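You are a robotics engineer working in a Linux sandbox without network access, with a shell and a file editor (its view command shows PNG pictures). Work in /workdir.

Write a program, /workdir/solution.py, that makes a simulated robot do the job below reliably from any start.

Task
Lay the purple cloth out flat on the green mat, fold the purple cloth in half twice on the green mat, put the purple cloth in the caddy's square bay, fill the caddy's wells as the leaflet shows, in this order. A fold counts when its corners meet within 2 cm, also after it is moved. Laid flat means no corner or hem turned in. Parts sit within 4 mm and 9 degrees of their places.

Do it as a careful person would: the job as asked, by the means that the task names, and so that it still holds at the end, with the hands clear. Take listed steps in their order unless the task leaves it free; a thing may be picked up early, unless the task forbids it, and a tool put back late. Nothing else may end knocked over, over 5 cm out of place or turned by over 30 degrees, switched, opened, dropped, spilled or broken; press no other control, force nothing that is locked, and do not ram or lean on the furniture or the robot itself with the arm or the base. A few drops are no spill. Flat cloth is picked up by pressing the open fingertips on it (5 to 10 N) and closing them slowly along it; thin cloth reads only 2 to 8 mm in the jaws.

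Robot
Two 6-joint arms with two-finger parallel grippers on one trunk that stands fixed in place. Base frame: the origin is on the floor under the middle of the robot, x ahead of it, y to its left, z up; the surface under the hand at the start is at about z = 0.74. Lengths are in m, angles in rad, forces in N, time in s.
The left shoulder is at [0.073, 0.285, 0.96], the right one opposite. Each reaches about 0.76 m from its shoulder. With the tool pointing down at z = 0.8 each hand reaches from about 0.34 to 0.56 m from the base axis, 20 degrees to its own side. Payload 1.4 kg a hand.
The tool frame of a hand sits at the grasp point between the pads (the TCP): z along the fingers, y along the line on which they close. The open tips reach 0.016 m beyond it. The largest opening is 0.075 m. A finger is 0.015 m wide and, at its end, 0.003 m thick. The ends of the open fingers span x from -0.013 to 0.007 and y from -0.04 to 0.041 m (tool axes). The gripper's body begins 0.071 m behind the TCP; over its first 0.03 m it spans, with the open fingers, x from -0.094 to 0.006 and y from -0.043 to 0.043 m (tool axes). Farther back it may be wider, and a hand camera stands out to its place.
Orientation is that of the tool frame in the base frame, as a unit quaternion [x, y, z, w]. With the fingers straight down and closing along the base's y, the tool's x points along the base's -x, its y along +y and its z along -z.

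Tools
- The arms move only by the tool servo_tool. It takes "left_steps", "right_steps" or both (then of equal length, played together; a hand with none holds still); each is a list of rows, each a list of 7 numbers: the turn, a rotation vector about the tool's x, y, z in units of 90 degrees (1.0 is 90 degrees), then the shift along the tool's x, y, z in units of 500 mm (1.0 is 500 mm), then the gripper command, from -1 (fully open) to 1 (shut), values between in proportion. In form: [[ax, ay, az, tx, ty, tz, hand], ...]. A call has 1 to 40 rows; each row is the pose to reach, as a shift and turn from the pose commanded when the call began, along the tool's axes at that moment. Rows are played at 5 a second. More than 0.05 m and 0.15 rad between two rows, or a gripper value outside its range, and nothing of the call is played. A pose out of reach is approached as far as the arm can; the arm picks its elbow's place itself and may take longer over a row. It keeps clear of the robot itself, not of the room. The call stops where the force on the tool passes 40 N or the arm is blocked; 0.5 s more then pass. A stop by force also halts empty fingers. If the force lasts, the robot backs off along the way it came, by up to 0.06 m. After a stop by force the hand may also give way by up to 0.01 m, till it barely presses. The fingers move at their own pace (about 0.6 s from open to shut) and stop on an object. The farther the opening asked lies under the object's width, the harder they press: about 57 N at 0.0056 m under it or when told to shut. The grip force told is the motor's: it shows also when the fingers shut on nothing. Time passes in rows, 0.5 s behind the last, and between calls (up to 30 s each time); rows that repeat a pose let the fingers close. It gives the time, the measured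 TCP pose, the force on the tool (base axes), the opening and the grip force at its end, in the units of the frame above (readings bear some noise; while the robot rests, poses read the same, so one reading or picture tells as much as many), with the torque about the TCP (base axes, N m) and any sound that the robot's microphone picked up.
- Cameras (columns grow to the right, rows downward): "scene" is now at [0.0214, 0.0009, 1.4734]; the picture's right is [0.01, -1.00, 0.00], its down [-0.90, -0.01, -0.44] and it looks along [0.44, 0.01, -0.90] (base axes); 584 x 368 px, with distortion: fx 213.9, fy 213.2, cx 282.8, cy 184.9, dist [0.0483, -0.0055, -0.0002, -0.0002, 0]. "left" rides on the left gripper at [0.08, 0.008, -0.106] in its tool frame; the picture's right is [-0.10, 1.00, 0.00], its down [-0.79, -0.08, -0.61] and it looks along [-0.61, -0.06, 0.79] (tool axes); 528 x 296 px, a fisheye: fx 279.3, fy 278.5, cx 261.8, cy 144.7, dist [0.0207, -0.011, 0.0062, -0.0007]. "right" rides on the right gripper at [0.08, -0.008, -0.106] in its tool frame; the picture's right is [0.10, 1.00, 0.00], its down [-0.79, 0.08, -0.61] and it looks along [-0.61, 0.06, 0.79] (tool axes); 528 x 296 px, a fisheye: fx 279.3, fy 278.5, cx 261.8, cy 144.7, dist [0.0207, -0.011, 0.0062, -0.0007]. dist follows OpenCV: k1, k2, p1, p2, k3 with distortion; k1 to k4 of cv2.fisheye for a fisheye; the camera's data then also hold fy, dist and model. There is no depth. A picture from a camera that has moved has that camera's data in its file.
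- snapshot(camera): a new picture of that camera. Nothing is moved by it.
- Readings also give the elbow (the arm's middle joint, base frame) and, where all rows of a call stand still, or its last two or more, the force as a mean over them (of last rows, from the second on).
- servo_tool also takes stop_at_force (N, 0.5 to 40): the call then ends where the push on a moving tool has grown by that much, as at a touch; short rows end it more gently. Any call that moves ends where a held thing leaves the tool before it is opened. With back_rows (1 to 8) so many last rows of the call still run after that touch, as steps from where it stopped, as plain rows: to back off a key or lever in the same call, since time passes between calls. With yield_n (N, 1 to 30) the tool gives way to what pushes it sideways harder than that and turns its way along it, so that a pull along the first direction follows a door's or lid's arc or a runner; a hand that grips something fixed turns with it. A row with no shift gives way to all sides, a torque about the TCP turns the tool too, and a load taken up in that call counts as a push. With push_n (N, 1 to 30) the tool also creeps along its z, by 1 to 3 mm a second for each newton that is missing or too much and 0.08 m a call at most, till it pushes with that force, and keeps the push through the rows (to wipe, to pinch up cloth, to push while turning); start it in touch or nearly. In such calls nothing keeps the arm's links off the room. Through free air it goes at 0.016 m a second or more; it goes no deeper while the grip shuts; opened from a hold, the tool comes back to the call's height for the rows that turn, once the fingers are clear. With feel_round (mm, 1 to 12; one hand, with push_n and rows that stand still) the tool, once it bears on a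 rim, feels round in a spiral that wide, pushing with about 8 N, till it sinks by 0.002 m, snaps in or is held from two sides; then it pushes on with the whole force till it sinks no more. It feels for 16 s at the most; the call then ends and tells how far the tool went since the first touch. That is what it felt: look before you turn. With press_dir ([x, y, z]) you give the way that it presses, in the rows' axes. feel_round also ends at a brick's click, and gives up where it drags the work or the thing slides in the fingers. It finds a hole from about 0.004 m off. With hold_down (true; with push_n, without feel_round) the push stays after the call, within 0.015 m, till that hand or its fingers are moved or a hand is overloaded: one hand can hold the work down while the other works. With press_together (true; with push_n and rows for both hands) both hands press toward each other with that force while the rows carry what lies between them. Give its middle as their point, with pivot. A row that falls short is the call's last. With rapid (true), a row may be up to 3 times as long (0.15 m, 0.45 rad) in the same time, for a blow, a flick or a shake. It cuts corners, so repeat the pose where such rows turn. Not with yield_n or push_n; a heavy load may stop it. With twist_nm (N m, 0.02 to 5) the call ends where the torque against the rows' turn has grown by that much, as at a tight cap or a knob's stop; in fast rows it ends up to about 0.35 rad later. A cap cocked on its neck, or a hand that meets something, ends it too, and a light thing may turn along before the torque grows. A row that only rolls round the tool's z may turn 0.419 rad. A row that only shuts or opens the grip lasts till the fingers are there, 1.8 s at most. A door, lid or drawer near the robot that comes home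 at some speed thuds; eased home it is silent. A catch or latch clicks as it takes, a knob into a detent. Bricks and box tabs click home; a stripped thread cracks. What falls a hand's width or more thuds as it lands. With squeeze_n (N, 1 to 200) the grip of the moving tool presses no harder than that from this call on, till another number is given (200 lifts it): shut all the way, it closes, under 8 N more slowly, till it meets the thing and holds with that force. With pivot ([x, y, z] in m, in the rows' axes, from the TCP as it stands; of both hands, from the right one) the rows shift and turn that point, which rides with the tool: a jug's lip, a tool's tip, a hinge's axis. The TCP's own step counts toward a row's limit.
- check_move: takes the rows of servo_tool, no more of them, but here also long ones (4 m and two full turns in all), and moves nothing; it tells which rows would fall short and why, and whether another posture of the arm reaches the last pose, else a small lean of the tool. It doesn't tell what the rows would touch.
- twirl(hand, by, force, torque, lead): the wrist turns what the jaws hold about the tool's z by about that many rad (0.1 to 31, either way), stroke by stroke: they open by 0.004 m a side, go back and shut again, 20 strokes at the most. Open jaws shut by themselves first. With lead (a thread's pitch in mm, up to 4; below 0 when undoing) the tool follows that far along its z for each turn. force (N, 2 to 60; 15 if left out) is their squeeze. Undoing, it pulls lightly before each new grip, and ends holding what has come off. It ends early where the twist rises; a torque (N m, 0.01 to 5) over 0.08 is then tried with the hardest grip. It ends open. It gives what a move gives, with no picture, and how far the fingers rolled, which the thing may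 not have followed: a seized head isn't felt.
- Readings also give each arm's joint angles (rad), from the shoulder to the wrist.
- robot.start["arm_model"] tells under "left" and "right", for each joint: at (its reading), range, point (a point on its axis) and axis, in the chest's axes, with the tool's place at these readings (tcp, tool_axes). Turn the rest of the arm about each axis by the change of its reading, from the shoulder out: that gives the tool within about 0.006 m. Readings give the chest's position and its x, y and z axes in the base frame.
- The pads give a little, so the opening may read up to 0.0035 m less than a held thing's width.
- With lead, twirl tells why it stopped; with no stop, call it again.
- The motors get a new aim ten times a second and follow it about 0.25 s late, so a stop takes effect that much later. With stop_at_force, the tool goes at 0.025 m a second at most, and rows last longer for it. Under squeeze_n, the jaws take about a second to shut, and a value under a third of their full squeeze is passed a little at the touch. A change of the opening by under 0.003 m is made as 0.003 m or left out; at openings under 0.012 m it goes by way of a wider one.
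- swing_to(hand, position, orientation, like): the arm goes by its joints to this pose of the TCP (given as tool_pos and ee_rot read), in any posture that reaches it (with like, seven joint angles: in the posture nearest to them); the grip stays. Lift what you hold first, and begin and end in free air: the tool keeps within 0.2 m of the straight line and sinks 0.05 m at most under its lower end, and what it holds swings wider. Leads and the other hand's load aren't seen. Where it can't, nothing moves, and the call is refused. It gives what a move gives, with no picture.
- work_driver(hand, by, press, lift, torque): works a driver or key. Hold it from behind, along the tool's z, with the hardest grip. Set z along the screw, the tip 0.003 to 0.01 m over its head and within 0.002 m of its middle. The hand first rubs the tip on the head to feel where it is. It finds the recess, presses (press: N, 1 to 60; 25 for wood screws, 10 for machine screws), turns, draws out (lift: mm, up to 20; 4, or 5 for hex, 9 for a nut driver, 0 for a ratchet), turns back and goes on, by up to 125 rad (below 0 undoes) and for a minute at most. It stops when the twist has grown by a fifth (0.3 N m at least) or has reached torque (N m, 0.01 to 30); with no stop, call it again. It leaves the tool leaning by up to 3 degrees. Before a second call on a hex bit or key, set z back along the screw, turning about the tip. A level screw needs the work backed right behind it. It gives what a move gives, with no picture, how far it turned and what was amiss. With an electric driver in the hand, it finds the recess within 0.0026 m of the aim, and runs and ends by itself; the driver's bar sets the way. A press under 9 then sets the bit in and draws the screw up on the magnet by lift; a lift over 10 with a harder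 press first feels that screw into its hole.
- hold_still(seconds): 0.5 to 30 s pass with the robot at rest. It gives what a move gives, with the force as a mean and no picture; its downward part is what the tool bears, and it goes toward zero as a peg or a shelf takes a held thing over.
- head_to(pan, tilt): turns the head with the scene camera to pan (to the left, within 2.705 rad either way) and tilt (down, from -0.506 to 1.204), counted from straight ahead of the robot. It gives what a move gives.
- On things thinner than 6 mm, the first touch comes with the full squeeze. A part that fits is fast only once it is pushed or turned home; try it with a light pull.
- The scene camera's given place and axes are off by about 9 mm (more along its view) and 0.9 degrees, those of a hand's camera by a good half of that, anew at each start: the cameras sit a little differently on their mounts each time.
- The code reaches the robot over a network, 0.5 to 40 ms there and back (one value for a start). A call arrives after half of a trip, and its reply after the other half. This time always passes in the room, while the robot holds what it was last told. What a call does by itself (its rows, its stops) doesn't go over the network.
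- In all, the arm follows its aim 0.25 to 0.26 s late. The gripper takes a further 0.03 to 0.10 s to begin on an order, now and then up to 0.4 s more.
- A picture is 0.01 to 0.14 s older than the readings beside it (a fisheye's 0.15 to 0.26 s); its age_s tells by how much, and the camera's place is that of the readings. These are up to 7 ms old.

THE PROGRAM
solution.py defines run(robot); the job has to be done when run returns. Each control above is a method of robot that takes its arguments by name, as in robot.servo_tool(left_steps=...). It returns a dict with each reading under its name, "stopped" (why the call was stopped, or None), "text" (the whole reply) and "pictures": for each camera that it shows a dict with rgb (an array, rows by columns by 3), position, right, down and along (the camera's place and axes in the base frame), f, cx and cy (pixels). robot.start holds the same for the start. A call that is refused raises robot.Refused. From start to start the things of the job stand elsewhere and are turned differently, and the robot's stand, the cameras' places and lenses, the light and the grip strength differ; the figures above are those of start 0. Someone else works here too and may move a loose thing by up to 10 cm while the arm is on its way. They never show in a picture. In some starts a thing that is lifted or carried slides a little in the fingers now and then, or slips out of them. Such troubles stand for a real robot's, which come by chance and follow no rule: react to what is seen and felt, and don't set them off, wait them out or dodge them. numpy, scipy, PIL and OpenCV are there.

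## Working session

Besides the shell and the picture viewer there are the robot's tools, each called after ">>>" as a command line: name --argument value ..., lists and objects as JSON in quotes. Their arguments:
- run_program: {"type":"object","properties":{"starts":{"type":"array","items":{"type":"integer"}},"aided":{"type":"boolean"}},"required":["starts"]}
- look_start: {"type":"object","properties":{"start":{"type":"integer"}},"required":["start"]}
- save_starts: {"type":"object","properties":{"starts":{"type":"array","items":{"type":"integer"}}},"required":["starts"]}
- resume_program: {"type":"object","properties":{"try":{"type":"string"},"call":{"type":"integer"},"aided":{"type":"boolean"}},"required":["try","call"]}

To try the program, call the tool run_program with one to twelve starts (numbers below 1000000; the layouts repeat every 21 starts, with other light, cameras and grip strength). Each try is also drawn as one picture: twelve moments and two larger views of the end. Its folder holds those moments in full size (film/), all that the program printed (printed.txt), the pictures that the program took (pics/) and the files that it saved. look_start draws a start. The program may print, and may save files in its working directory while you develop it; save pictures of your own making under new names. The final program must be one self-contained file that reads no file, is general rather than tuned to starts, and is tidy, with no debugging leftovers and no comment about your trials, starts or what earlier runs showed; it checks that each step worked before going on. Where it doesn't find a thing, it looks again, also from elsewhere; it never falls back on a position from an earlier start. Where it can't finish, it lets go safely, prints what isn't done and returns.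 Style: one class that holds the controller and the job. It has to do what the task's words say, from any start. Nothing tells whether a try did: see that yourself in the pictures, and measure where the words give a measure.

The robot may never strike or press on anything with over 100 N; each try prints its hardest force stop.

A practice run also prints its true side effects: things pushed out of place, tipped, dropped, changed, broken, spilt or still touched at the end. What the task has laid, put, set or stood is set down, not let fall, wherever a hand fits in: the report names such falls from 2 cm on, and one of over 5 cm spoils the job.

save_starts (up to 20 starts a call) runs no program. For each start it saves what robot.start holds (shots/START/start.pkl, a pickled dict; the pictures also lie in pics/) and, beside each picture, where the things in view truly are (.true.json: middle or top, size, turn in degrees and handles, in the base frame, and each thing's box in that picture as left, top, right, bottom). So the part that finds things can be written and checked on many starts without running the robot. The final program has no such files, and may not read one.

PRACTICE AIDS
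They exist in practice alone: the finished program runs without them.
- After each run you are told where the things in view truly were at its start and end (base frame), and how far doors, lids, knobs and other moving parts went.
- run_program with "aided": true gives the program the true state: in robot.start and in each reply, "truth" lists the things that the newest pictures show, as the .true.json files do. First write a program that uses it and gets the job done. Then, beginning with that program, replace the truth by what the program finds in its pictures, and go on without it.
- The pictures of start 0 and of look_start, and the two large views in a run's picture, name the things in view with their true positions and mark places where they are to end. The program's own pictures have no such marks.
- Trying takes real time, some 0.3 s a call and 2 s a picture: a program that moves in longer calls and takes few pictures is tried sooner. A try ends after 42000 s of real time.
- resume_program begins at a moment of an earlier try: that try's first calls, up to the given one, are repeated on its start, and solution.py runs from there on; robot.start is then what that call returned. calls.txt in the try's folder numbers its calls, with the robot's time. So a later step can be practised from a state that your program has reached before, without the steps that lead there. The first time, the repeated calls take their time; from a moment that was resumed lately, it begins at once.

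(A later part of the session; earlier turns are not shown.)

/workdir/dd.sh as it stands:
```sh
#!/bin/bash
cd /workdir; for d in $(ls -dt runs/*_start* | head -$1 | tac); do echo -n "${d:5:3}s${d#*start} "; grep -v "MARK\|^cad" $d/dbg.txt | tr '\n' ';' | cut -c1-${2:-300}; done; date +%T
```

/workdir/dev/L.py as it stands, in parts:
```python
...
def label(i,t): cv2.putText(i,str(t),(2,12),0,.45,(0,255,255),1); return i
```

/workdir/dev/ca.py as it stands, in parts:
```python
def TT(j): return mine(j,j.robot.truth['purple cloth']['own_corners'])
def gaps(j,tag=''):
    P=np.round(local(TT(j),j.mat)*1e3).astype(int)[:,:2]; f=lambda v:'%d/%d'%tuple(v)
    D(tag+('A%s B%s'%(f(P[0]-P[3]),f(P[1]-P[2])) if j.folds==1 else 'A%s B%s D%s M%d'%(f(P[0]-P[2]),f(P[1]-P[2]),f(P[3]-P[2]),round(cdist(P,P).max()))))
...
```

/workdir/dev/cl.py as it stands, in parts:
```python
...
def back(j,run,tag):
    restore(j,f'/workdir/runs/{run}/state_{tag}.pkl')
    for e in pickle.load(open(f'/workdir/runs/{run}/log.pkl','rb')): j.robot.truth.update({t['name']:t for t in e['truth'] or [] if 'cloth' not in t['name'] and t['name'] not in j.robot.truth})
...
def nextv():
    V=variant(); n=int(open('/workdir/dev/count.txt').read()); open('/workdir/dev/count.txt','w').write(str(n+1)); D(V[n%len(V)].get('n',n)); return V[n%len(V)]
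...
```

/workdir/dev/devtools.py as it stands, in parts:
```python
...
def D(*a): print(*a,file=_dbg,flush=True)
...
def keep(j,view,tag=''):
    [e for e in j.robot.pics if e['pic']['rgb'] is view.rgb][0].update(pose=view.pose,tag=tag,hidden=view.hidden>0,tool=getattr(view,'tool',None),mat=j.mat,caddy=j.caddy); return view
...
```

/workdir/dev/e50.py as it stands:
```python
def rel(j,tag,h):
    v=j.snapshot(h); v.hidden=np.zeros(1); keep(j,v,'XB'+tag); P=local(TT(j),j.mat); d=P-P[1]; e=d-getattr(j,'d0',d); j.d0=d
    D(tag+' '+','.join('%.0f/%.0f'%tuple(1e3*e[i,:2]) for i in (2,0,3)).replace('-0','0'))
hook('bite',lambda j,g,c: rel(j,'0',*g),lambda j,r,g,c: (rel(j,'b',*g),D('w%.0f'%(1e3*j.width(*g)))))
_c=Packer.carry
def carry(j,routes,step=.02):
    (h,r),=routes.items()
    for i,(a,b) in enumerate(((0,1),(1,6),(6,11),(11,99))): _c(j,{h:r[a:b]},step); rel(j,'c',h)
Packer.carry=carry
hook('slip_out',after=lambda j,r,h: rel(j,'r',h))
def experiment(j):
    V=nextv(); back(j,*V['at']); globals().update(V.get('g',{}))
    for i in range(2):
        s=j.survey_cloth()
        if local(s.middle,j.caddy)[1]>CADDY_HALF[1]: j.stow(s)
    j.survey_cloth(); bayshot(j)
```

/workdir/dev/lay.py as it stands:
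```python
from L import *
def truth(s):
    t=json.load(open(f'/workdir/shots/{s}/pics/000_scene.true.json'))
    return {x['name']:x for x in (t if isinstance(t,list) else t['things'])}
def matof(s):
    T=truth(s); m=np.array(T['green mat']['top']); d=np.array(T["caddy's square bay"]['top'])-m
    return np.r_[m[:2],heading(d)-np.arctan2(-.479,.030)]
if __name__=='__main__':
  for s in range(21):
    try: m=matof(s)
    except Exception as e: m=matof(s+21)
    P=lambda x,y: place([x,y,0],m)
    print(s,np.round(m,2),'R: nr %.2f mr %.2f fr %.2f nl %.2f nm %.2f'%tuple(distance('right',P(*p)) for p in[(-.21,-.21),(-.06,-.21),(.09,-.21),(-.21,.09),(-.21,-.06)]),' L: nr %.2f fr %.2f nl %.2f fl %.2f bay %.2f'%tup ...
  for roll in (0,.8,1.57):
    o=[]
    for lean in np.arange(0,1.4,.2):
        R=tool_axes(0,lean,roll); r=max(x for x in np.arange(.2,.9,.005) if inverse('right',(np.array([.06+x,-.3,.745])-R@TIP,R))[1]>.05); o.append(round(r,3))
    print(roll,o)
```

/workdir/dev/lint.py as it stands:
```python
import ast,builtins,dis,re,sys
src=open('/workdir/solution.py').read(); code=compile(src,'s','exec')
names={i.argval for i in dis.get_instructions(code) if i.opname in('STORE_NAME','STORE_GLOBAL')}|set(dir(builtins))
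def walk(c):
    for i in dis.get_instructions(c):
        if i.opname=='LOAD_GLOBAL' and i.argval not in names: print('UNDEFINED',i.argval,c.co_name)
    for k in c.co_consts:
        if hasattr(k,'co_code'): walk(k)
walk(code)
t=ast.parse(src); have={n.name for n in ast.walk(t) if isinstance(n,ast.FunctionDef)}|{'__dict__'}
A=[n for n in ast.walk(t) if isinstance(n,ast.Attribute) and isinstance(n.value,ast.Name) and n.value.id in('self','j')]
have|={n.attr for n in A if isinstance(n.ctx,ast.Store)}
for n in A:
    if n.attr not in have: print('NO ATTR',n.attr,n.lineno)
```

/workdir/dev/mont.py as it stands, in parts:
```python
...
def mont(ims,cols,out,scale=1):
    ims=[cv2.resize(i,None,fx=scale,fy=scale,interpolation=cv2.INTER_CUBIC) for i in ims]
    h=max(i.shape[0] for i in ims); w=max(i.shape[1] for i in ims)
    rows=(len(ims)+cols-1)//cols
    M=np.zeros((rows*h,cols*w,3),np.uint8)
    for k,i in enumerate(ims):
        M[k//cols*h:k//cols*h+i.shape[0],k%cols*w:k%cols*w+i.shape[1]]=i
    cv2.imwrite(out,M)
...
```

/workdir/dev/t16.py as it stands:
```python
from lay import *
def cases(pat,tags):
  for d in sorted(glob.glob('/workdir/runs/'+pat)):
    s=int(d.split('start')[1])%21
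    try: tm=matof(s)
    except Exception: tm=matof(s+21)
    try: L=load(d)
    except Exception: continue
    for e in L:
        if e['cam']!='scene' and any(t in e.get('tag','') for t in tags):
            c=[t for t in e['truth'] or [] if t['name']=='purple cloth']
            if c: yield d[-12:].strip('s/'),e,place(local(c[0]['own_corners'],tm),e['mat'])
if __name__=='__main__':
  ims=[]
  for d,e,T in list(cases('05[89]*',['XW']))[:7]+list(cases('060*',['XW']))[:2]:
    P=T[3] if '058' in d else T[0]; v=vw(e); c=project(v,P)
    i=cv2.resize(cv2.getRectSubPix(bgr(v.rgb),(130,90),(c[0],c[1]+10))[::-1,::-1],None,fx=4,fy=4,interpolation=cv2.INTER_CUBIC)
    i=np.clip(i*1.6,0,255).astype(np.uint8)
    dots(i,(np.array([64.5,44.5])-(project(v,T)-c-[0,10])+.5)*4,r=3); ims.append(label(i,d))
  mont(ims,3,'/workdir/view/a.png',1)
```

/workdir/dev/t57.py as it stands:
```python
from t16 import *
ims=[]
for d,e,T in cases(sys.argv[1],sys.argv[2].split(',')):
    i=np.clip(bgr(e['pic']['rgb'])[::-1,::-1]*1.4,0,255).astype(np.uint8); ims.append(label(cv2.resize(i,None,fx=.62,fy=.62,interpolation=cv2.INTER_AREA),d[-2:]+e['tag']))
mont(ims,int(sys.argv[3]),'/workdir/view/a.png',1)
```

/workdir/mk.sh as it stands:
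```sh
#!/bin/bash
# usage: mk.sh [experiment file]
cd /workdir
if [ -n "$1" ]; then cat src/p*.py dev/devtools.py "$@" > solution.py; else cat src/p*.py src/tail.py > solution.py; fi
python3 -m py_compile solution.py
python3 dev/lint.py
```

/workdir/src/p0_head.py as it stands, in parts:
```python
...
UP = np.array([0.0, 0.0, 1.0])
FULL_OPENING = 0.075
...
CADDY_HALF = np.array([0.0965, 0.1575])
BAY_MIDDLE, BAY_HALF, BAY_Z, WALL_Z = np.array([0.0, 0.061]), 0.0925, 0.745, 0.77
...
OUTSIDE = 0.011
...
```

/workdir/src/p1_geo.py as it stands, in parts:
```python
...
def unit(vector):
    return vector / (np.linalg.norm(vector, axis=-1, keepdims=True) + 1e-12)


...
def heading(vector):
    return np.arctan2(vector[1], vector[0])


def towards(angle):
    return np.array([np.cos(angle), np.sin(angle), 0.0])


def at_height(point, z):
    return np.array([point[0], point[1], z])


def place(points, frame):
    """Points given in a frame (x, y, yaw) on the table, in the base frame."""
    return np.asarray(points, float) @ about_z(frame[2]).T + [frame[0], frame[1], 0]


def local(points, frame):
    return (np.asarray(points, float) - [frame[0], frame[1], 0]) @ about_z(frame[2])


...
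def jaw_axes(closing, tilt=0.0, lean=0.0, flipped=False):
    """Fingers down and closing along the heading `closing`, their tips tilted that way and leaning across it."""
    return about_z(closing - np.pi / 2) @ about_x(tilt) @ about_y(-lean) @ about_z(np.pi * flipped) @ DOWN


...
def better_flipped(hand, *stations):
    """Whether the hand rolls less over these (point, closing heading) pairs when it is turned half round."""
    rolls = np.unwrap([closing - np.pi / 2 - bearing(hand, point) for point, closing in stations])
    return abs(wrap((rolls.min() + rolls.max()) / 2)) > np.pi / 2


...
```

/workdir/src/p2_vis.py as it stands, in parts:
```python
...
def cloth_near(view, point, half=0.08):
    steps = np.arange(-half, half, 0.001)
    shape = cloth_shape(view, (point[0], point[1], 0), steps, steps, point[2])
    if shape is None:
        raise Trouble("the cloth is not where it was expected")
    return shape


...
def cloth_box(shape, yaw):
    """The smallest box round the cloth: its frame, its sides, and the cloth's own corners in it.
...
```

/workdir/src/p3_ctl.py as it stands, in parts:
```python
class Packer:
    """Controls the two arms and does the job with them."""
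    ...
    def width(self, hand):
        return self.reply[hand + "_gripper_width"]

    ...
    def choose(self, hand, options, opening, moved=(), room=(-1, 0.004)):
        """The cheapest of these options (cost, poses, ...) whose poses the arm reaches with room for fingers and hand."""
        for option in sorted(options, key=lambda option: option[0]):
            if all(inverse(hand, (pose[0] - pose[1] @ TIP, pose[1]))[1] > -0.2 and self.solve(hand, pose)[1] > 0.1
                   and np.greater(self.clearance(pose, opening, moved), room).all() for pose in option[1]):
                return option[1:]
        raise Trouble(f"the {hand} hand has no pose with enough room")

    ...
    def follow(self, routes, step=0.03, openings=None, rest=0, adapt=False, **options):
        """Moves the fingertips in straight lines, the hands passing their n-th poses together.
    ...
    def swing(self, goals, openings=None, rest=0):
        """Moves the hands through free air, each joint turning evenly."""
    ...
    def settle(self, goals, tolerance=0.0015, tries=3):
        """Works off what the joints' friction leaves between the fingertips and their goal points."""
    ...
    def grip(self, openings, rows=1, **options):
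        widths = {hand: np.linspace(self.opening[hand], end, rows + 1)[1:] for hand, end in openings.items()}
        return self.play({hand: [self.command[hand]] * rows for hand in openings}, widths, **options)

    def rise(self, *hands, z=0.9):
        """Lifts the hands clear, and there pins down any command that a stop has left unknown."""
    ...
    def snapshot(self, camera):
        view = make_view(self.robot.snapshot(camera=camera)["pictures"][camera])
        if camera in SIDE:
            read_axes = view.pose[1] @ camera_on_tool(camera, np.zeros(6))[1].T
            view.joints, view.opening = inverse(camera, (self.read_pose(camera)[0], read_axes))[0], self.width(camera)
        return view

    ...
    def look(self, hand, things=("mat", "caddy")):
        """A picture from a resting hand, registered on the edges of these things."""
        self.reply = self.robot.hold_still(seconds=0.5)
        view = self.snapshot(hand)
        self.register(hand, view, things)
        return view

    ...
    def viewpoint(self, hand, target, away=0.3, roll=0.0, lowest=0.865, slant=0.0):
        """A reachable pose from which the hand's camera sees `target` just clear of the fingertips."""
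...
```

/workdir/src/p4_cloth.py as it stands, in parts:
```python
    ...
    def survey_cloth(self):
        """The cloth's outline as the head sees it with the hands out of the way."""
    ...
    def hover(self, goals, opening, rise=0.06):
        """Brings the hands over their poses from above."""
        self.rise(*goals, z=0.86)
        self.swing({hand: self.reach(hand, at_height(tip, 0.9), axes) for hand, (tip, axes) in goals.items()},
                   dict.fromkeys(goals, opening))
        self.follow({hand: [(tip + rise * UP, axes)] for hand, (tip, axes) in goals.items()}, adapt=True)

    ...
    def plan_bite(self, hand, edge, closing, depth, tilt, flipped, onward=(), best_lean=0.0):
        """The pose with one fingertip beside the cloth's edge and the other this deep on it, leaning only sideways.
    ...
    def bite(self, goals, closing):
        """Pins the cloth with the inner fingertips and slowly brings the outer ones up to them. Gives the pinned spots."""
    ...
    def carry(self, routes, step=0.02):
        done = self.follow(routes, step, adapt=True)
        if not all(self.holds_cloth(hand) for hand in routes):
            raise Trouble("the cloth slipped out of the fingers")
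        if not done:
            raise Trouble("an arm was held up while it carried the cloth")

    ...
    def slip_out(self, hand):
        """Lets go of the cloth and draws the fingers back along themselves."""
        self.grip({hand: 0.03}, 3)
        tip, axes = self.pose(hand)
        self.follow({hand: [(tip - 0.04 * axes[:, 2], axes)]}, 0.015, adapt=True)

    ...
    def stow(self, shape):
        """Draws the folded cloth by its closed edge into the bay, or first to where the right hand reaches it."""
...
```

```bash
cd /workdir && ./dd.sh 3 700; cd dev; python3 t57.py '12[234]*' XBb,XBr 4
```

```text
122s68 (0.024, 0.6);@2 A2/-2 B-2/4 D2/-5 M10;0 0/0,0/0,0/0;b 0/0,0/0,-2/-6;w8;c 1/-1,0/0,0/2;c 0/0,3/-7,6/-9;c -1/0,-1/-1,-2/-1;c -1/0,0/0,-1/-1;r 1/0,0/0,1/0;@28 A4/-9 B-1/5 D4/-18 M24;EXC Trouble('the right hand has no pose with enough room') ['experiment:2072', 'stow:1581', 'plan_bite:1246', 'choose:832'];
123s68 (0.022, 0.2);@2 A2/-2 B-2/4 D2/-5 M10;0 0/0,0/0,0/0;b 0/0,-3/-8,-5/-16;w6;c 0/-1,0/0,-1/1;c 0/2,2/1,4/0;c 0/-1,0/0,-1/-1;c -1/0,-1/-1,-2/-1;r 1/0,0/0,1/1;@30 A0/-10 B-2/4 D-2/-21 M25;0 0/0,0/0,0/0;b 0/1,1/1,1/-3;w8;c -1/-5,-2/-1,-1/3;c 3/5,9/2,16/-3;c -2/0,-7/4,-11/5;c 1/4,-1/-6,-10/-8;r 0/0,0/0,0/0;@60 A-1/-16 B-3/-2 D-8/-33 M34;C(-86 67) top 0.788;
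124s68 (0.03, 0.5);@2 A2/-2 B-2/4 D2/-5 M10;0 0/0,0/0,0/0;b 0/0,0/0,-2/-7;w8;c 1/-1,0/0,0/1;c -1/1,1/-6,3/-7;c 0/-1,-1/-1,-2/-1;c 0/0,0/-1,0/-2;r 0/0,0/1,0/1;@28 A2/-8 B-1/5 D1/-18 M23;EXC Trouble('the right hand has no pose with enough room') ['experiment:2072', 'stow:1581', 'plan_bite:1246', 'choose:832'];
15:08:26
```

View /workdir/view/a.png

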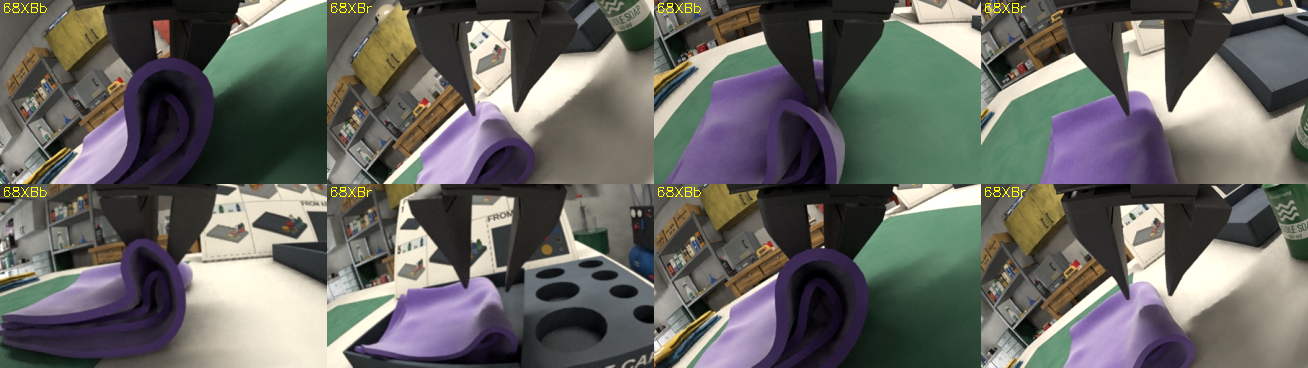

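```bash
cd /workdir && sed -i 's/^STACK_BITE, STACK_TILT = .*/STACK_BITE, STACK_TILT = 0.034, 0.2/' src/p0_head.py && cat > dev/e51.py <<'EOF'
def iron(j,V,h='right'):
    bay=np.r_[place(at_height(BAY_MIDDLE,0),j.caddy)[:2],j.caddy[2]]; j.rise(h); j.swing({h:j.viewpoint(h,at_height(bay,.76),.3)},{h:FULL_OPENING})
    seen=cloth_box(cloth_near(j.look(h),at_height(bay,.76),.15),bay[2])[2]; c=bay[2]+np.pi/2; way=towards(c)
    tip=at_height(seen[0]+V.get('y',.018)*way+V.get('x',.015)*towards(bay[2]),V.get('z',.756)); fl=better_flipped(h,(tip,c))
    pose=j.choose(h,[(abs(l),[(tip,jaw_axes(c,V.get('t',.1),l,fl))]) for l in np.arange(-.8,.81,.05)],0.0)[0][0]
    j.hover({h:pose},0.004,rise=.05); rel(j,'i0',h); j.follow({h:[pose]},.01); j.settle({h:tip},.002,2); rel(j,'ip',h)
    if V.get('wipe'): j.follow({h:[(tip+V['wipe']*way+.003*UP,pose[1])]},.01,adapt=True); rel(j,'iw',h)
    j.rise(h,z=.82); rel(j,'iu',h); gaps(j); D(j.robot.truth['purple cloth']['top_z'])
def experiment(j):
    V=nextv(); back(j,*V['at']); globals().update(V.get('g',{}))
    for i in range(2):
        s=j.survey_cloth()
        if local(s.middle,j.caddy)[1]>CADDY_HALF[1]: j.stow(s)
    gaps(j)
    for v in V['irons']: iron(j,v)
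EOF
echo "[dict(n='',at=('119_start68','148'),g=dict(STACK_BITE=.046,STACK_TILT=.15),irons=[{},dict(wipe=.05)])]" > dev/variant.txt; ./mk.sh dev/cl.py dev/pa.py dev/ca.py dev/e50.py dev/e51.py
```

```text
(no output)
```

>>> resume_program --try "119_start68" --call 148 --aided true

```text
start 68: the program ran to its end; ended at 366 s after 90 calls; force stops 0; side effects: none; picture: runs/125_start68/film.png
truly, at the start (base frame, m): purple cloth middle [0.496, 0.03, 0.749], its own corners [[0.598, -0.005, 0.762], [0.313, 0.033, 0.766], [0.369, 0.037, 0.748], [0.652, 0.101, 0.743]], 43% lying open; green mat top [0.483, 0.324, 0.741], turned -77.0 degrees; caddy's square bay top [0.617, -0.136, 0.745], turned -77.0 degrees; wax tin middle [0.435, -0.325, 0.76], turned 78.0 degrees; chrome paste tin middle [0.519, -0.397, 0.76], turned 119.0 degrees; alloy polish bottle middle [0.332, -0.085, 0.782], turned -128.0 degrees; touch-up paint bottle middle [0.457, -0.171, 0.77], turned 120.0 degrees; visor spray bottle middle [0.402, -0.161, 0.785], turned -155.0 degrees; saddle soap bottle middle [0.453, -0.089, 0.78], turned -150.0 degrees; spoke brush middle [0.43, -0.229, 0.777], turned -91.0 degrees
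truly, at the end (base frame, m):
```

```bash
cd /workdir && ./dd.sh 1 900; cd dev; python3 t57.py '125*' XBb,XBr,XBi 4
```

```text
125s68 ;@2 A2/-2 B-2/4 D2/-5 M10;0 0/0,0/0,0/0;b -1/1,-1/-4,0/-6;w11;c 0/-1,-1/0,-3/2;c -2/2,2/1,3/-1;c 0/0,0/-1,-1/0;c -1/1,0/0,0/-1;r 0/0,-1/0,0/1;@28 A5/-10 B2/0 D4/-14 M15;0 0/0,0/0,0/0;b -1/1,2/1,5/-2;w11;c 1/-2,1/4,0/7;c -2/1,2/3,2/2;c -2/0,-2/-2,-3/-1;c 2/3,-2/-2,-5/-7;r 0/1,1/0,0/0;A7/-11 B4/-5 D4/-21 M21;i0 0/0,0/0,0/0;ip 0/0,0/0,-1/1;iu 0/0,0/0,0/0;A7/-11 B4/-5 D3/-20 M20;0.785;i0 0/0,0/0,0/0;ip 0/0,0/0,0/0;iw 0/-1,2/5,3/9;iu 0/0,0/0,-1/0;A10/-6 B4/-4 D6/-10 M12;0.785;
15:15:52
```

View /workdir/view/a.png

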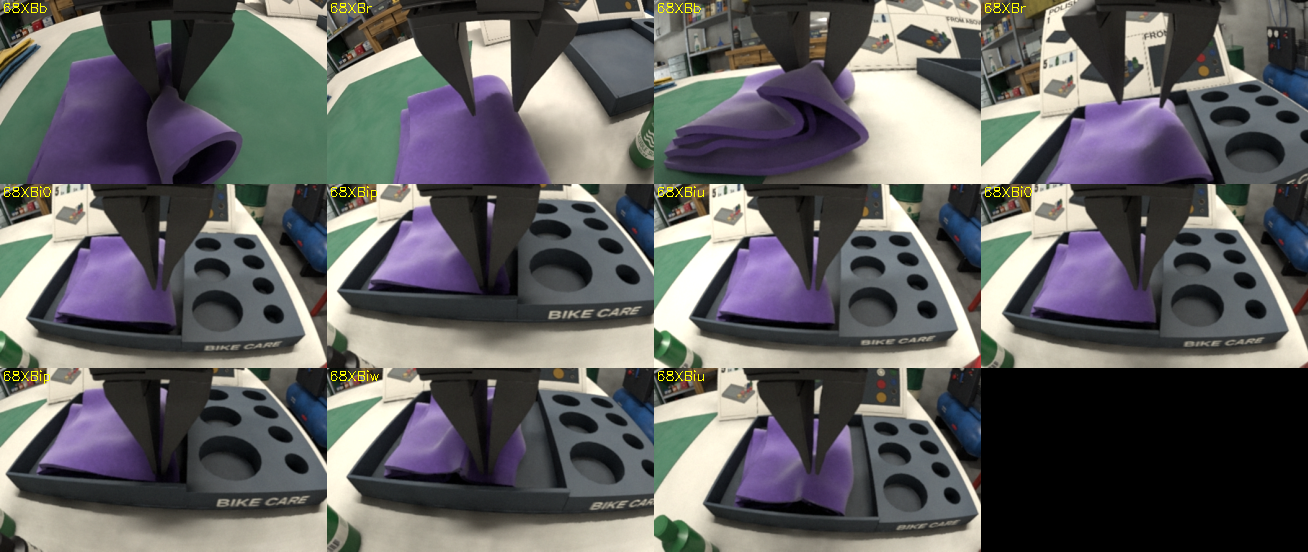

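```bash
cd /workdir && sed -i 's/^STACK_BITE, STACK_TILT = .*/STACK_BITE, STACK_TILT = 0.048, 0.15/' src/p0_head.py && cat > dev/e52.py <<'EOF'
def rel(j,tag,h='left'):
    v=j.snapshot(h); v.hidden=np.zeros(1); keep(j,v,'XB'+tag); P=local(np.r_[TT(j),[j.pose(h)[0]]],j.mat); d=P-P[2]
    return ' '.join(n+('%.0f/%.0f/%.0f'%tuple(1e3*x) if n!='B' else '%.0f/%.0f'%tuple(1e3*x[:2])) for n,x in zip('ABCDT',d) if n in ('ABD' if tag=='e2' else 'ADT')).replace('-0','0')
P0=((0.08,0.065,0.1),(0.31,0.118,-0.05),(0.55,0.134,-0.4),(0.8,0.1,-0.85),(0.97,0.052,-1.1),(1.04,0.018,-1.1))
def fold2(j,V):
    h='left'; j.snapshot('scene'); T=TT(j); ends=[at_height(T[[1,2]].mean(0),.747),at_height(T[3],.747)]
    way=unit(ends[0]-ends[1]); closing=heading(way); far=np.cross(way,UP); edge=ends[1]+V.get('lat',.058)*far
    flipped=better_flipped(h,(edge,closing),(edge+.3*way,closing)); dep=V.get('dep',.034)
    g={h:j.plan_bite(h,edge,closing,dep,V.get('t0',.1),flipped)[0]}; j.hover(g,dep+OUTSIDE,rise=.08); j.look(h)
    start=j.bite(g,closing)[h]; span=ends[0]-ends[1]-2*((start-edge)@way)*way+V.get('more',0)*way; r=rel(j,'b'); D('w%.1f'%(1e3*j.width(h)),r*V.get('v',0))
    route=[]
    for s,z,t,*r in V.get('path',P0):
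        yaw,lean,x=(r+[0,0,0])[:3]; route.append((start+s*span+z*UP+x*far,jaw_axes(closing+yaw,t,lean,flipped)))
    if V.get('v'):
        j.carry({h:route[:3]}); D(rel(j,'m'))
        for p in route[3:-1]: j.carry({h:[p]}); D(rel(j,'m'))
        j.carry({h:route[-1:]})
    else: j.carry({h:route})
    j.settle({h:route[-1][0]},.002,2); w=j.width(h); a=rel(j,'e1'); j.slip_out(h)
    j.rise(h,z=.85); j.swing({h:j.viewpoint(h,ends[0]-.07*way+.07*far,.27)},{h:FULL_OPENING},rest=2)
    D('w%.1f'%(1e3*w),a*V.get('v',0),'=>',rel(j,'e2'),'M%.0f'%(1e3*cdist(TT(j)[:,:2],TT(j)[:,:2]).max()),j.robot.truth['purple cloth']['top_z'])
def experiment(j):
    V=nextv(); back(j,*V['at']); fold2(j,V)
EOF
echo "[dict(n='',at=('119_start56','107'),v=1),dict(n='',at=('119_start55','102'),v=1)]" > dev/variant.txt; echo 0 > dev/count.txt; ./mk.sh dev/cl.py dev/pa.py dev/ca.py dev/e52.py
```

```text
(no output)
```

>>> resume_program --try "119_start56" --call 107 --aided true

```text
start 56: the program ran to its end; ended at 233 s after 38 calls; force stops 0; side effects: none; picture: runs/126_start56/film.png
truly, at the start (base frame, m): purple cloth middle [0.511, 0.047, 0.749], its own corners [[0.604, -0.008, 0.762], [0.332, 0.086, 0.766], [0.388, 0.079, 0.748], [0.678, 0.085, 0.743]], 43% lying open; green mat top [0.557, 0.338, 0.741], turned -89.0 degrees; caddy's square bay top [0.596, -0.14, 0.745], turned -89.0 degrees; wax tin middle [0.418, -0.08, 0.76], turned -17.0 degrees; chrome paste tin middle [0.442, -0.241, 0.76], turned 85.0 degrees; alloy polish bottle middle [0.447, -0.323, 0.782], turned -72.0 degrees; touch-up paint bottle middle [0.341, -0.212, 0.77], turned 87.0 degrees; visor spray bottle middle [0.353, -0.359, 0.785], turned 80.0 degrees; saddle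 soap bottle middle [0.401, -0.165, 0.78], turned -20.0 degrees; spoke brush middle [0.331, -0.023, 0.777], turned 53.0 degrees; caddy middle [0.597, -0.201, 0.755], turned -89.0 degrees
truly, at the end (base frame, m):
```

>>> resume_program --try "119_start55" --call 102 --aided true

```text
start 55: the program ran to its end; ended at 226 s after 35 calls; force stops 0; side effects: none; picture: runs/127_start55/film.png
truly, at the start (base frame, m): purple cloth middle [0.466, -0.228, 0.749], its own corners [[0.565, -0.271, 0.762], [0.284, -0.21, 0.766], [0.341, -0.211, 0.748], [0.628, -0.17, 0.744]], 42% lying open; green mat top [0.499, 0.062, 0.741], turned -82.0 degrees; caddy's square bay top [0.593, -0.408, 0.745], turned -82.0 degrees; wax tin middle [0.367, -0.499, 0.76], turned 136.0 degrees; chrome paste tin middle [0.439, -0.627, 0.76], turned 69.0 degrees; alloy polish bottle middle [0.345, -0.366, 0.782], turned -81.0 degrees; touch-up paint bottle middle [0.451, -0.516, 0.77], turned -21.0 degrees; visor spray bottle middle [0.41, -0.563, 0.785], turned -87.0 degrees; saddle soap bottle middle [0.43, -0.404, 0.78], turned 171.0 degrees; spoke brush middle [0.334, -0.569, 0.777], turned 102.0 degrees
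truly, at the end (base frame, m):
```

```bash
cd /workdir && ./dd.sh 2 900; cd dev; python3 t57.py '12[67]*' XBb,XBm,XBe1 5
```

```text
126s56 ;w6.5 A5/-287/13 D1/-293/9 T49/-270/-5;A2/-120/146 D-2/-126/137 T47/-132/123;A3/-62/107 D1/-69/106 T51/-77/94;A2/-23/46 D0/-32/48 T50/-40/40;w4.0 A5/-9/28 D5/-18/31 T54/-24/14 => A12/17/4 B1/-5 D-1/-11/10 M31 0.792;
127s55 ;w3.2 A19/-287/26 D24/-291/22 T72/-271/2;A5/-123/150 D7/-135/148 T59/-130/131;A5/-51/106 D8/-63/107 T58/-74/96;A9/-9/50 D11/-19/51 T59/-35/50;w3.2 A4/2/26 D5/-6/29 T56/-20/18 => A-1/1/14 B-2/4 D2/-7/19 M13 0.779;
15:33:27
```

View /workdir/view/a.png

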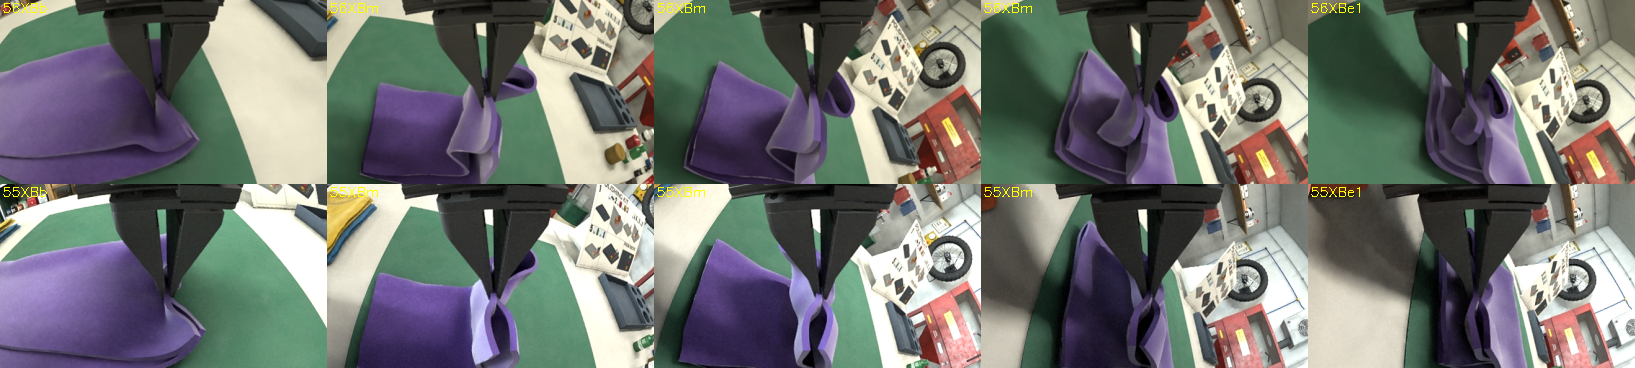

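```bash
cd /workdir && cat > dev/e53.py <<'EOF'
def one(j,end,dep,tilt,lat,V):
    h='left'; j.snapshot(h); T=TT(j); up,lo,ot=((0,3,2),(1,2,3))[end]; way=unit((T[ot]-T[lo])*[1,1,0]); c=heading(way); far=np.cross(way,UP)*(1-2*end); edge=at_height(T[lo],.747)+lat*far
    ins=(T[up]-T[lo])@way; fl=better_flipped(h,(edge,c)); g={h:j.plan_bite(h,edge,c,dep,tilt,fl)[0]}; j.hover(g,dep+OUTSIDE,rise=.08); j.look(h)
    p=j.bite(g,c)[h]; w=j.width(h); R=g[h][1]; j.follow({h:[(p+.035*UP+.008*way,R)]},.02); v=j.snapshot(h); v.hidden=np.zeros(1); keep(j,v,'XB%d %d %.1f'%(end,dep*1e3,tilt)); U=TT(j); t=j.pose(h)[0]; w2=j.width(h)
    j.follow({h:[(p+.008*UP,R)]},.02); j.grip({h:.035},3); j.rise(h,z=.83)
    D('i%.0f w%.1f/%.1f z%.0f/%.0f'%(1e3*ins,1e3*w,1e3*w2,1e3*(U[up]-t)[2],1e3*(U[lo]-t)[2]))
def experiment(j):
    V=nextv(); back(j,*V['at']); globals().update(V.get('g',{})); j.snapshot('scene')
    for e in (0,1,0,1): one(j,e,*V['n'],V)
EOF
echo "[dict(n=n,at=('119_start56','107')) for n in ((.027,.18,.055),(.034,.22,.055),(.027,.1,.055),(.022,.22,.055))]" > dev/variant.txt; echo 0 > dev/count.txt; ./mk.sh dev/cl.py dev/pa.py dev/ca.py dev/e53.py
```

```text
(no output)
```

>>> resume_program --try "119_start56" --call 107 --aided true

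```text
start 56: the program ran to its end; ended at 289 s after 86 calls; force stops 0; side effects: none; picture: runs/128_start56/film.png
truly, at the start (base frame, m): purple cloth middle [0.511, 0.047, 0.749], its own corners [[0.604, -0.008, 0.762], [0.332, 0.086, 0.766], [0.388, 0.079, 0.748], [0.678, 0.085, 0.743]], 43% lying open; green mat top [0.557, 0.338, 0.741], turned -89.0 degrees; caddy's square bay top [0.596, -0.14, 0.745], turned -89.0 degrees; wax tin middle [0.418, -0.08, 0.76], turned -17.0 degrees; chrome paste tin middle [0.442, -0.241, 0.76], turned 85.0 degrees; alloy polish bottle middle [0.447, -0.323, 0.782], turned -72.0 degrees; touch-up paint bottle middle [0.341, -0.212, 0.77], turned 87.0 degrees; visor spray bottle middle [0.353, -0.359, 0.785], turned 80.0 degrees; saddle soap bottle middle [0.401, -0.165, 0.78], turned -20.0 degrees; spoke brush middle [0.331, -0.023, 0.777], turned 53.0 degrees; caddy middle [0.597, -0.201, 0.755], turned -89.0 degrees
truly, at the end (base frame, m):
```

```bash
cd /workdir && ./dd.sh 1 900
```

```text
128s56 (0.027, 0.18, 0.055);i5 w4.0/4.0 z19/10;i-1 w5.0/5.0 z23/9;i10 w5.4/5.0 z15/13;i-5 w5.0/5.0 z32/13;
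15:37:23
```

>>> resume_program --try "119_start56" --call 107 --aided true

```text
start 56: the program ran to its end; ended at 273 s after 76 calls; force stops 0; side effects: none; picture: runs/129_start56/film.png
truly, at the start (base frame, m): purple cloth middle [0.511, 0.047, 0.749], its own corners [[0.604, -0.008, 0.762], [0.332, 0.086, 0.766], [0.388, 0.079, 0.748], [0.678, 0.085, 0.743]], 43% lying open; green mat top [0.557, 0.338, 0.741], turned -89.0 degrees; caddy's square bay top [0.596, -0.14, 0.745], turned -89.0 degrees; wax tin middle [0.418, -0.08, 0.76], turned -17.0 degrees; chrome paste tin middle [0.442, -0.241, 0.76], turned 85.0 degrees; alloy polish bottle middle [0.447, -0.323, 0.782], turned -72.0 degrees; touch-up paint bottle middle [0.341, -0.212, 0.77], turned 87.0 degrees; visor spray bottle middle [0.353, -0.359, 0.785], turned 80.0 degrees; saddle soap bottle middle [0.401, -0.165, 0.78], turned -20.0 degrees; spoke brush middle [0.331, -0.023, 0.777], turned 53.0 degrees; caddy middle [0.597, -0.201, 0.755], turned -89.0 degrees
truly, at the end (base frame, m):
```

>>> resume_program --try "119_start56" --call 107 --aided true

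```text
start 56: the program ran to its end; ended at 273 s after 78 calls; force stops 0; side effects: none; picture: runs/130_start56/film.png
truly, at the start (base frame, m): purple cloth middle [0.511, 0.047, 0.749], its own corners [[0.604, -0.008, 0.762], [0.332, 0.086, 0.766], [0.388, 0.079, 0.748], [0.678, 0.085, 0.743]], 43% lying open; green mat top [0.557, 0.338, 0.741], turned -89.0 degrees; caddy's square bay top [0.596, -0.14, 0.745], turned -89.0 degrees; wax tin middle [0.418, -0.08, 0.76], turned -17.0 degrees; chrome paste tin middle [0.442, -0.241, 0.76], turned 85.0 degrees; alloy polish bottle middle [0.447, -0.323, 0.782], turned -72.0 degrees; touch-up paint bottle middle [0.341, -0.212, 0.77], turned 87.0 degrees; visor spray bottle middle [0.353, -0.359, 0.785], turned 80.0 degrees; saddle soap bottle middle [0.401, -0.165, 0.78], turned -20.0 degrees; spoke brush middle [0.331, -0.023, 0.777], turned 53.0 degrees; caddy middle [0.597, -0.201, 0.755], turned -89.0 degrees
truly, at the end (base frame, m):
```

>>> resume_program --try "119_start56" --call 107 --aided true

```text
start 56: the program ran to its end; ended at 279 s after 78 calls; force stops 0; side effects: none; picture: runs/131_start56/film.png
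truly, at the start (base frame, m): purple cloth middle [0.511, 0.047, 0.749], its own corners [[0.604, -0.008, 0.762], [0.332, 0.086, 0.766], [0.388, 0.079, 0.748], [0.678, 0.085, 0.743]], 43% lying open; green mat top [0.557, 0.338, 0.741], turned -89.0 degrees; caddy's square bay top [0.596, -0.14, 0.745], turned -89.0 degrees; wax tin middle [0.418, -0.08, 0.76], turned -17.0 degrees; chrome paste tin middle [0.442, -0.241, 0.76], turned 85.0 degrees; alloy polish bottle middle [0.447, -0.323, 0.782], turned -72.0 degrees; touch-up paint bottle middle [0.341, -0.212, 0.77], turned 87.0 degrees; visor spray bottle middle [0.353, -0.359, 0.785], turned 80.0 degrees; saddle soap bottle middle [0.401, -0.165, 0.78], turned -20.0 degrees; spoke brush middle [0.331, -0.023, 0.777], turned 53.0 degrees; caddy middle [0.597, -0.201, 0.755], turned -89.0 degrees
truly, at the end (base frame, m):
```

```bash
cd /workdir && ./dd.sh 3 900; cd dev; python3 t57.py '1[23][8901]_start56' XB 4
```

```text
129s56 (0.034, 0.22, 0.055);i5 w7.6/7.6 z20/9;i6 w6.8/6.5 z14/8;i-3 w8.3/8.3 z17/8;i9 w6.5/4.0 z17/13;
130s56 (0.027, 0.1, 0.055);i5 w4.0/4.0 z20/18;i-1 w6.1/3.6 z12/2;i6 w3.2/3.2 z26/25;i1 w4.7/4.3 z16/10;
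131s56 (0.022, 0.22, 0.055);i5 w6.1/3.6 z18/5;i-2 w4.0/4.0 z22/3;i14 w5.4/2.5 z-8/-33;i-3 w6.5/4.7 z11/-3;
15:49:34
```

View /workdir/view/a.png

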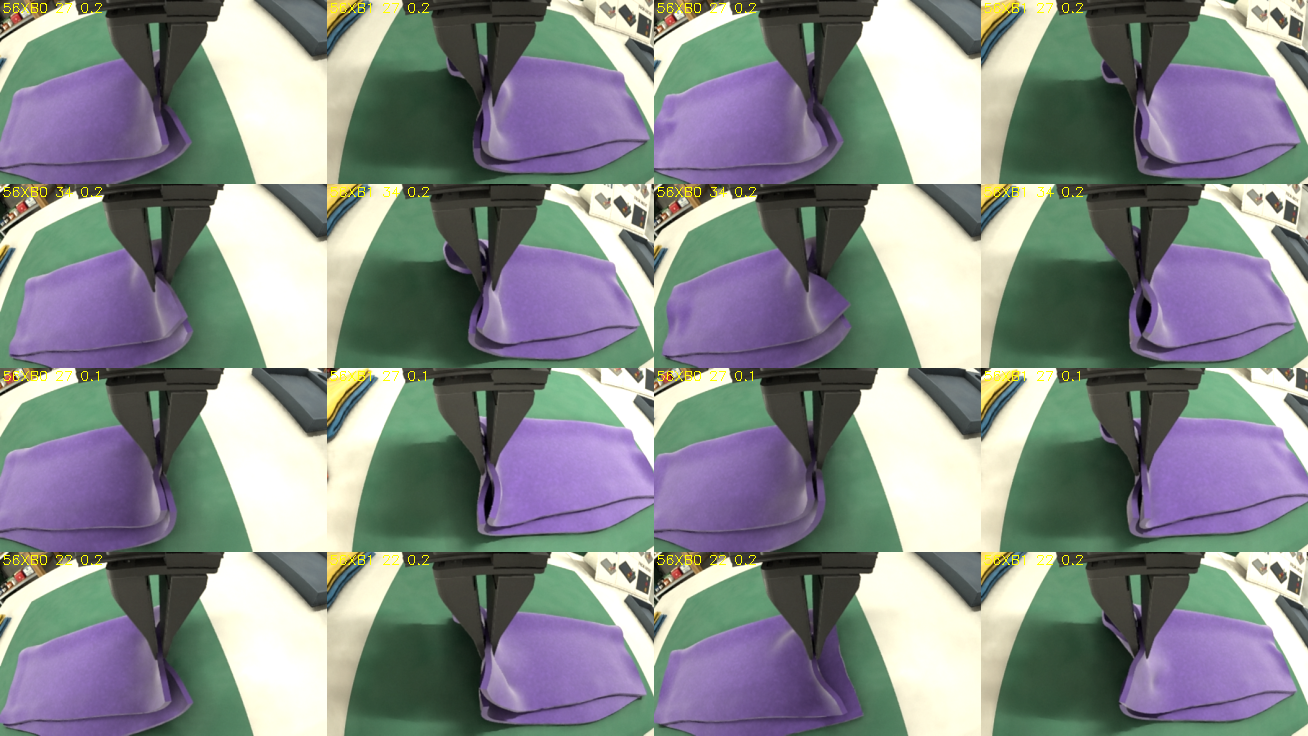

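```bash
cd /workdir && cat >> dev/e53.py <<'EOF'
_td=Packer.touch_down
def td(j,g,f,c):
    _td(j,g,FORCE,c); v=j.snapshot('left'); v.hidden=np.zeros(1); keep(j,v,'XT%.0f'%j.reply['left_force'][2])
Packer.touch_down=td
EOF
echo "[dict(n=n[:3],g=dict(FORCE=n[3],LEAD=n[4]),at=('119_start56','107')) for n in ((.03,.03,.055,7,.012),(.03,.08,.055,14,.012),(.03,.08,.055,7,.022),(.036,.0,.055,12,.004))]" > dev/variant.txt; echo 0 > dev/count.txt; ./mk.sh dev/cl.py dev/pa.py dev/ca.py dev/e53.py
```

```text
UNDEFINED FORCE td
```

>>> resume_program --try "119_start56" --call 107 --aided true

```text
start 56: the program ran to its end; ended at 278 s after 80 calls; force stops 0; side effects: none; picture: runs/132_start56/film.png
truly, at the start (base frame, m): purple cloth middle [0.511, 0.047, 0.749], its own corners [[0.604, -0.008, 0.762], [0.332, 0.086, 0.766], [0.388, 0.079, 0.748], [0.678, 0.085, 0.743]], 43% lying open; green mat top [0.557, 0.338, 0.741], turned -89.0 degrees; caddy's square bay top [0.596, -0.14, 0.745], turned -89.0 degrees; wax tin middle [0.418, -0.08, 0.76], turned -17.0 degrees; chrome paste tin middle [0.442, -0.241, 0.76], turned 85.0 degrees; alloy polish bottle middle [0.447, -0.323, 0.782], turned -72.0 degrees; touch-up paint bottle middle [0.341, -0.212, 0.77], turned 87.0 degrees; visor spray bottle middle [0.353, -0.359, 0.785], turned 80.0 degrees; saddle soap bottle middle [0.401, -0.165, 0.78], turned -20.0 degrees; spoke brush middle [0.331, -0.023, 0.777], turned 53.0 degrees; caddy middle [0.597, -0.201, 0.755], turned -89.0 degrees
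truly, at the end (base frame, m):
```

>>> resume_program --try "119_start56" --call 107 --aided true

```text
start 56: the program ran to its end; ended at 294 s after 95 calls; force stops 0; side effects: none; picture: runs/133_start56/film.png
truly, at the start (base frame, m): purple cloth middle [0.511, 0.047, 0.749], its own corners [[0.604, -0.008, 0.762], [0.332, 0.086, 0.766], [0.388, 0.079, 0.748], [0.678, 0.085, 0.743]], 43% lying open; green mat top [0.557, 0.338, 0.741], turned -89.0 degrees; caddy's square bay top [0.596, -0.14, 0.745], turned -89.0 degrees; wax tin middle [0.418, -0.08, 0.76], turned -17.0 degrees; chrome paste tin middle [0.442, -0.241, 0.76], turned 85.0 degrees; alloy polish bottle middle [0.447, -0.323, 0.782], turned -72.0 degrees; touch-up paint bottle middle [0.341, -0.212, 0.77], turned 87.0 degrees; visor spray bottle middle [0.353, -0.359, 0.785], turned 80.0 degrees; saddle soap bottle middle [0.401, -0.165, 0.78], turned -20.0 degrees; spoke brush middle [0.331, -0.023, 0.777], turned 53.0 degrees; caddy middle [0.597, -0.201, 0.755], turned -89.0 degrees
truly, at the end (base frame, m):
```

>>> resume_program --try "119_start56" --call 107 --aided true

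```text
start 56: the program ran to its end; ended at 284 s after 82 calls; force stops 0; side effects: none; picture: runs/134_start56/film.png
truly, at the start (base frame, m): purple cloth middle [0.511, 0.047, 0.749], its own corners [[0.604, -0.008, 0.762], [0.332, 0.086, 0.766], [0.388, 0.079, 0.748], [0.678, 0.085, 0.743]], 43% lying open; green mat top [0.557, 0.338, 0.741], turned -89.0 degrees; caddy's square bay top [0.596, -0.14, 0.745], turned -89.0 degrees; wax tin middle [0.418, -0.08, 0.76], turned -17.0 degrees; chrome paste tin middle [0.442, -0.241, 0.76], turned 85.0 degrees; alloy polish bottle middle [0.447, -0.323, 0.782], turned -72.0 degrees; touch-up paint bottle middle [0.341, -0.212, 0.77], turned 87.0 degrees; visor spray bottle middle [0.353, -0.359, 0.785], turned 80.0 degrees; saddle soap bottle middle [0.401, -0.165, 0.78], turned -20.0 degrees; spoke brush middle [0.331, -0.023, 0.777], turned 53.0 degrees; caddy middle [0.597, -0.201, 0.755], turned -89.0 degrees
truly, at the end (base frame, m):
```

>>> resume_program --try "119_start56" --call 107 --aided true

```text
start 56: the program ran to its end; ended at 281 s after 92 calls; force stops 0; side effects: none; picture: runs/135_start56/film.png
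truly, at the start (base frame, m): purple cloth middle [0.511, 0.047, 0.749], its own corners [[0.604, -0.008, 0.762], [0.332, 0.086, 0.766], [0.388, 0.079, 0.748], [0.678, 0.085, 0.743]], 43% lying open; green mat top [0.557, 0.338, 0.741], turned -89.0 degrees; caddy's square bay top [0.596, -0.14, 0.745], turned -89.0 degrees; wax tin middle [0.418, -0.08, 0.76], turned -17.0 degrees; chrome paste tin middle [0.442, -0.241, 0.76], turned 85.0 degrees; alloy polish bottle middle [0.447, -0.323, 0.782], turned -72.0 degrees; touch-up paint bottle middle [0.341, -0.212, 0.77], turned 87.0 degrees; visor spray bottle middle [0.353, -0.359, 0.785], turned 80.0 degrees; saddle soap bottle middle [0.401, -0.165, 0.78], turned -20.0 degrees; spoke brush middle [0.331, -0.023, 0.777], turned 53.0 degrees; caddy middle [0.597, -0.201, 0.755], turned -89.0 degrees
truly, at the end (base frame, m):
```

```bash
cd /workdir && ./dd.sh 4 900; cd dev; cat > t58.py <<'EOF'
from t16 import *
ims=[]
for d,e,T in cases(sys.argv[1],sys.argv[2].split(',')):
    i=np.clip(bgr(e['pic']['rgb'])[::-1,::-1]*1.5,0,255).astype(np.uint8); ims.append(label(np.ascontiguousarray(i[126:,185:355]),d[:3]+e['tag'][:4]))
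mont(ims,int(sys.argv[3]),'/workdir/view/a.png',1)
EOF
python3 t58.py '13[2345]_start56' XB,XT 8
```

```text
132s56 (0.03, 0.03, 0.055);i5 w4.0/3.6 z21/8;i1 w5.4/5.0 z-2/-4;i12 w2.5/2.5 z-11/-34;i-9 w5.0/4.3 z4/-3;
133s56 (0.03, 0.08, 0.055);i5 w4.3/4.0 z22/21;i-2 w6.5/4.7 z2/-4;i10 w8.3/5.4 z14/16;i-6 w8.6/7.6 z20/8;
134s56 (0.03, 0.08, 0.055);i5 w4.0/4.0 z26/24;i-2 w6.1/5.0 z-4/-9;i6 w5.0/4.7 z28/27;i-3 w6.1/5.8 z18/-2;
135s56 (0.036, 0.0, 0.055);i5 w5.8/5.8 z25/-25;i2 w9.4/7.6 z21/16;i7 w5.8/5.8 z25/-28;i3 w6.8/6.5 z24/-2;
16:11:54
```

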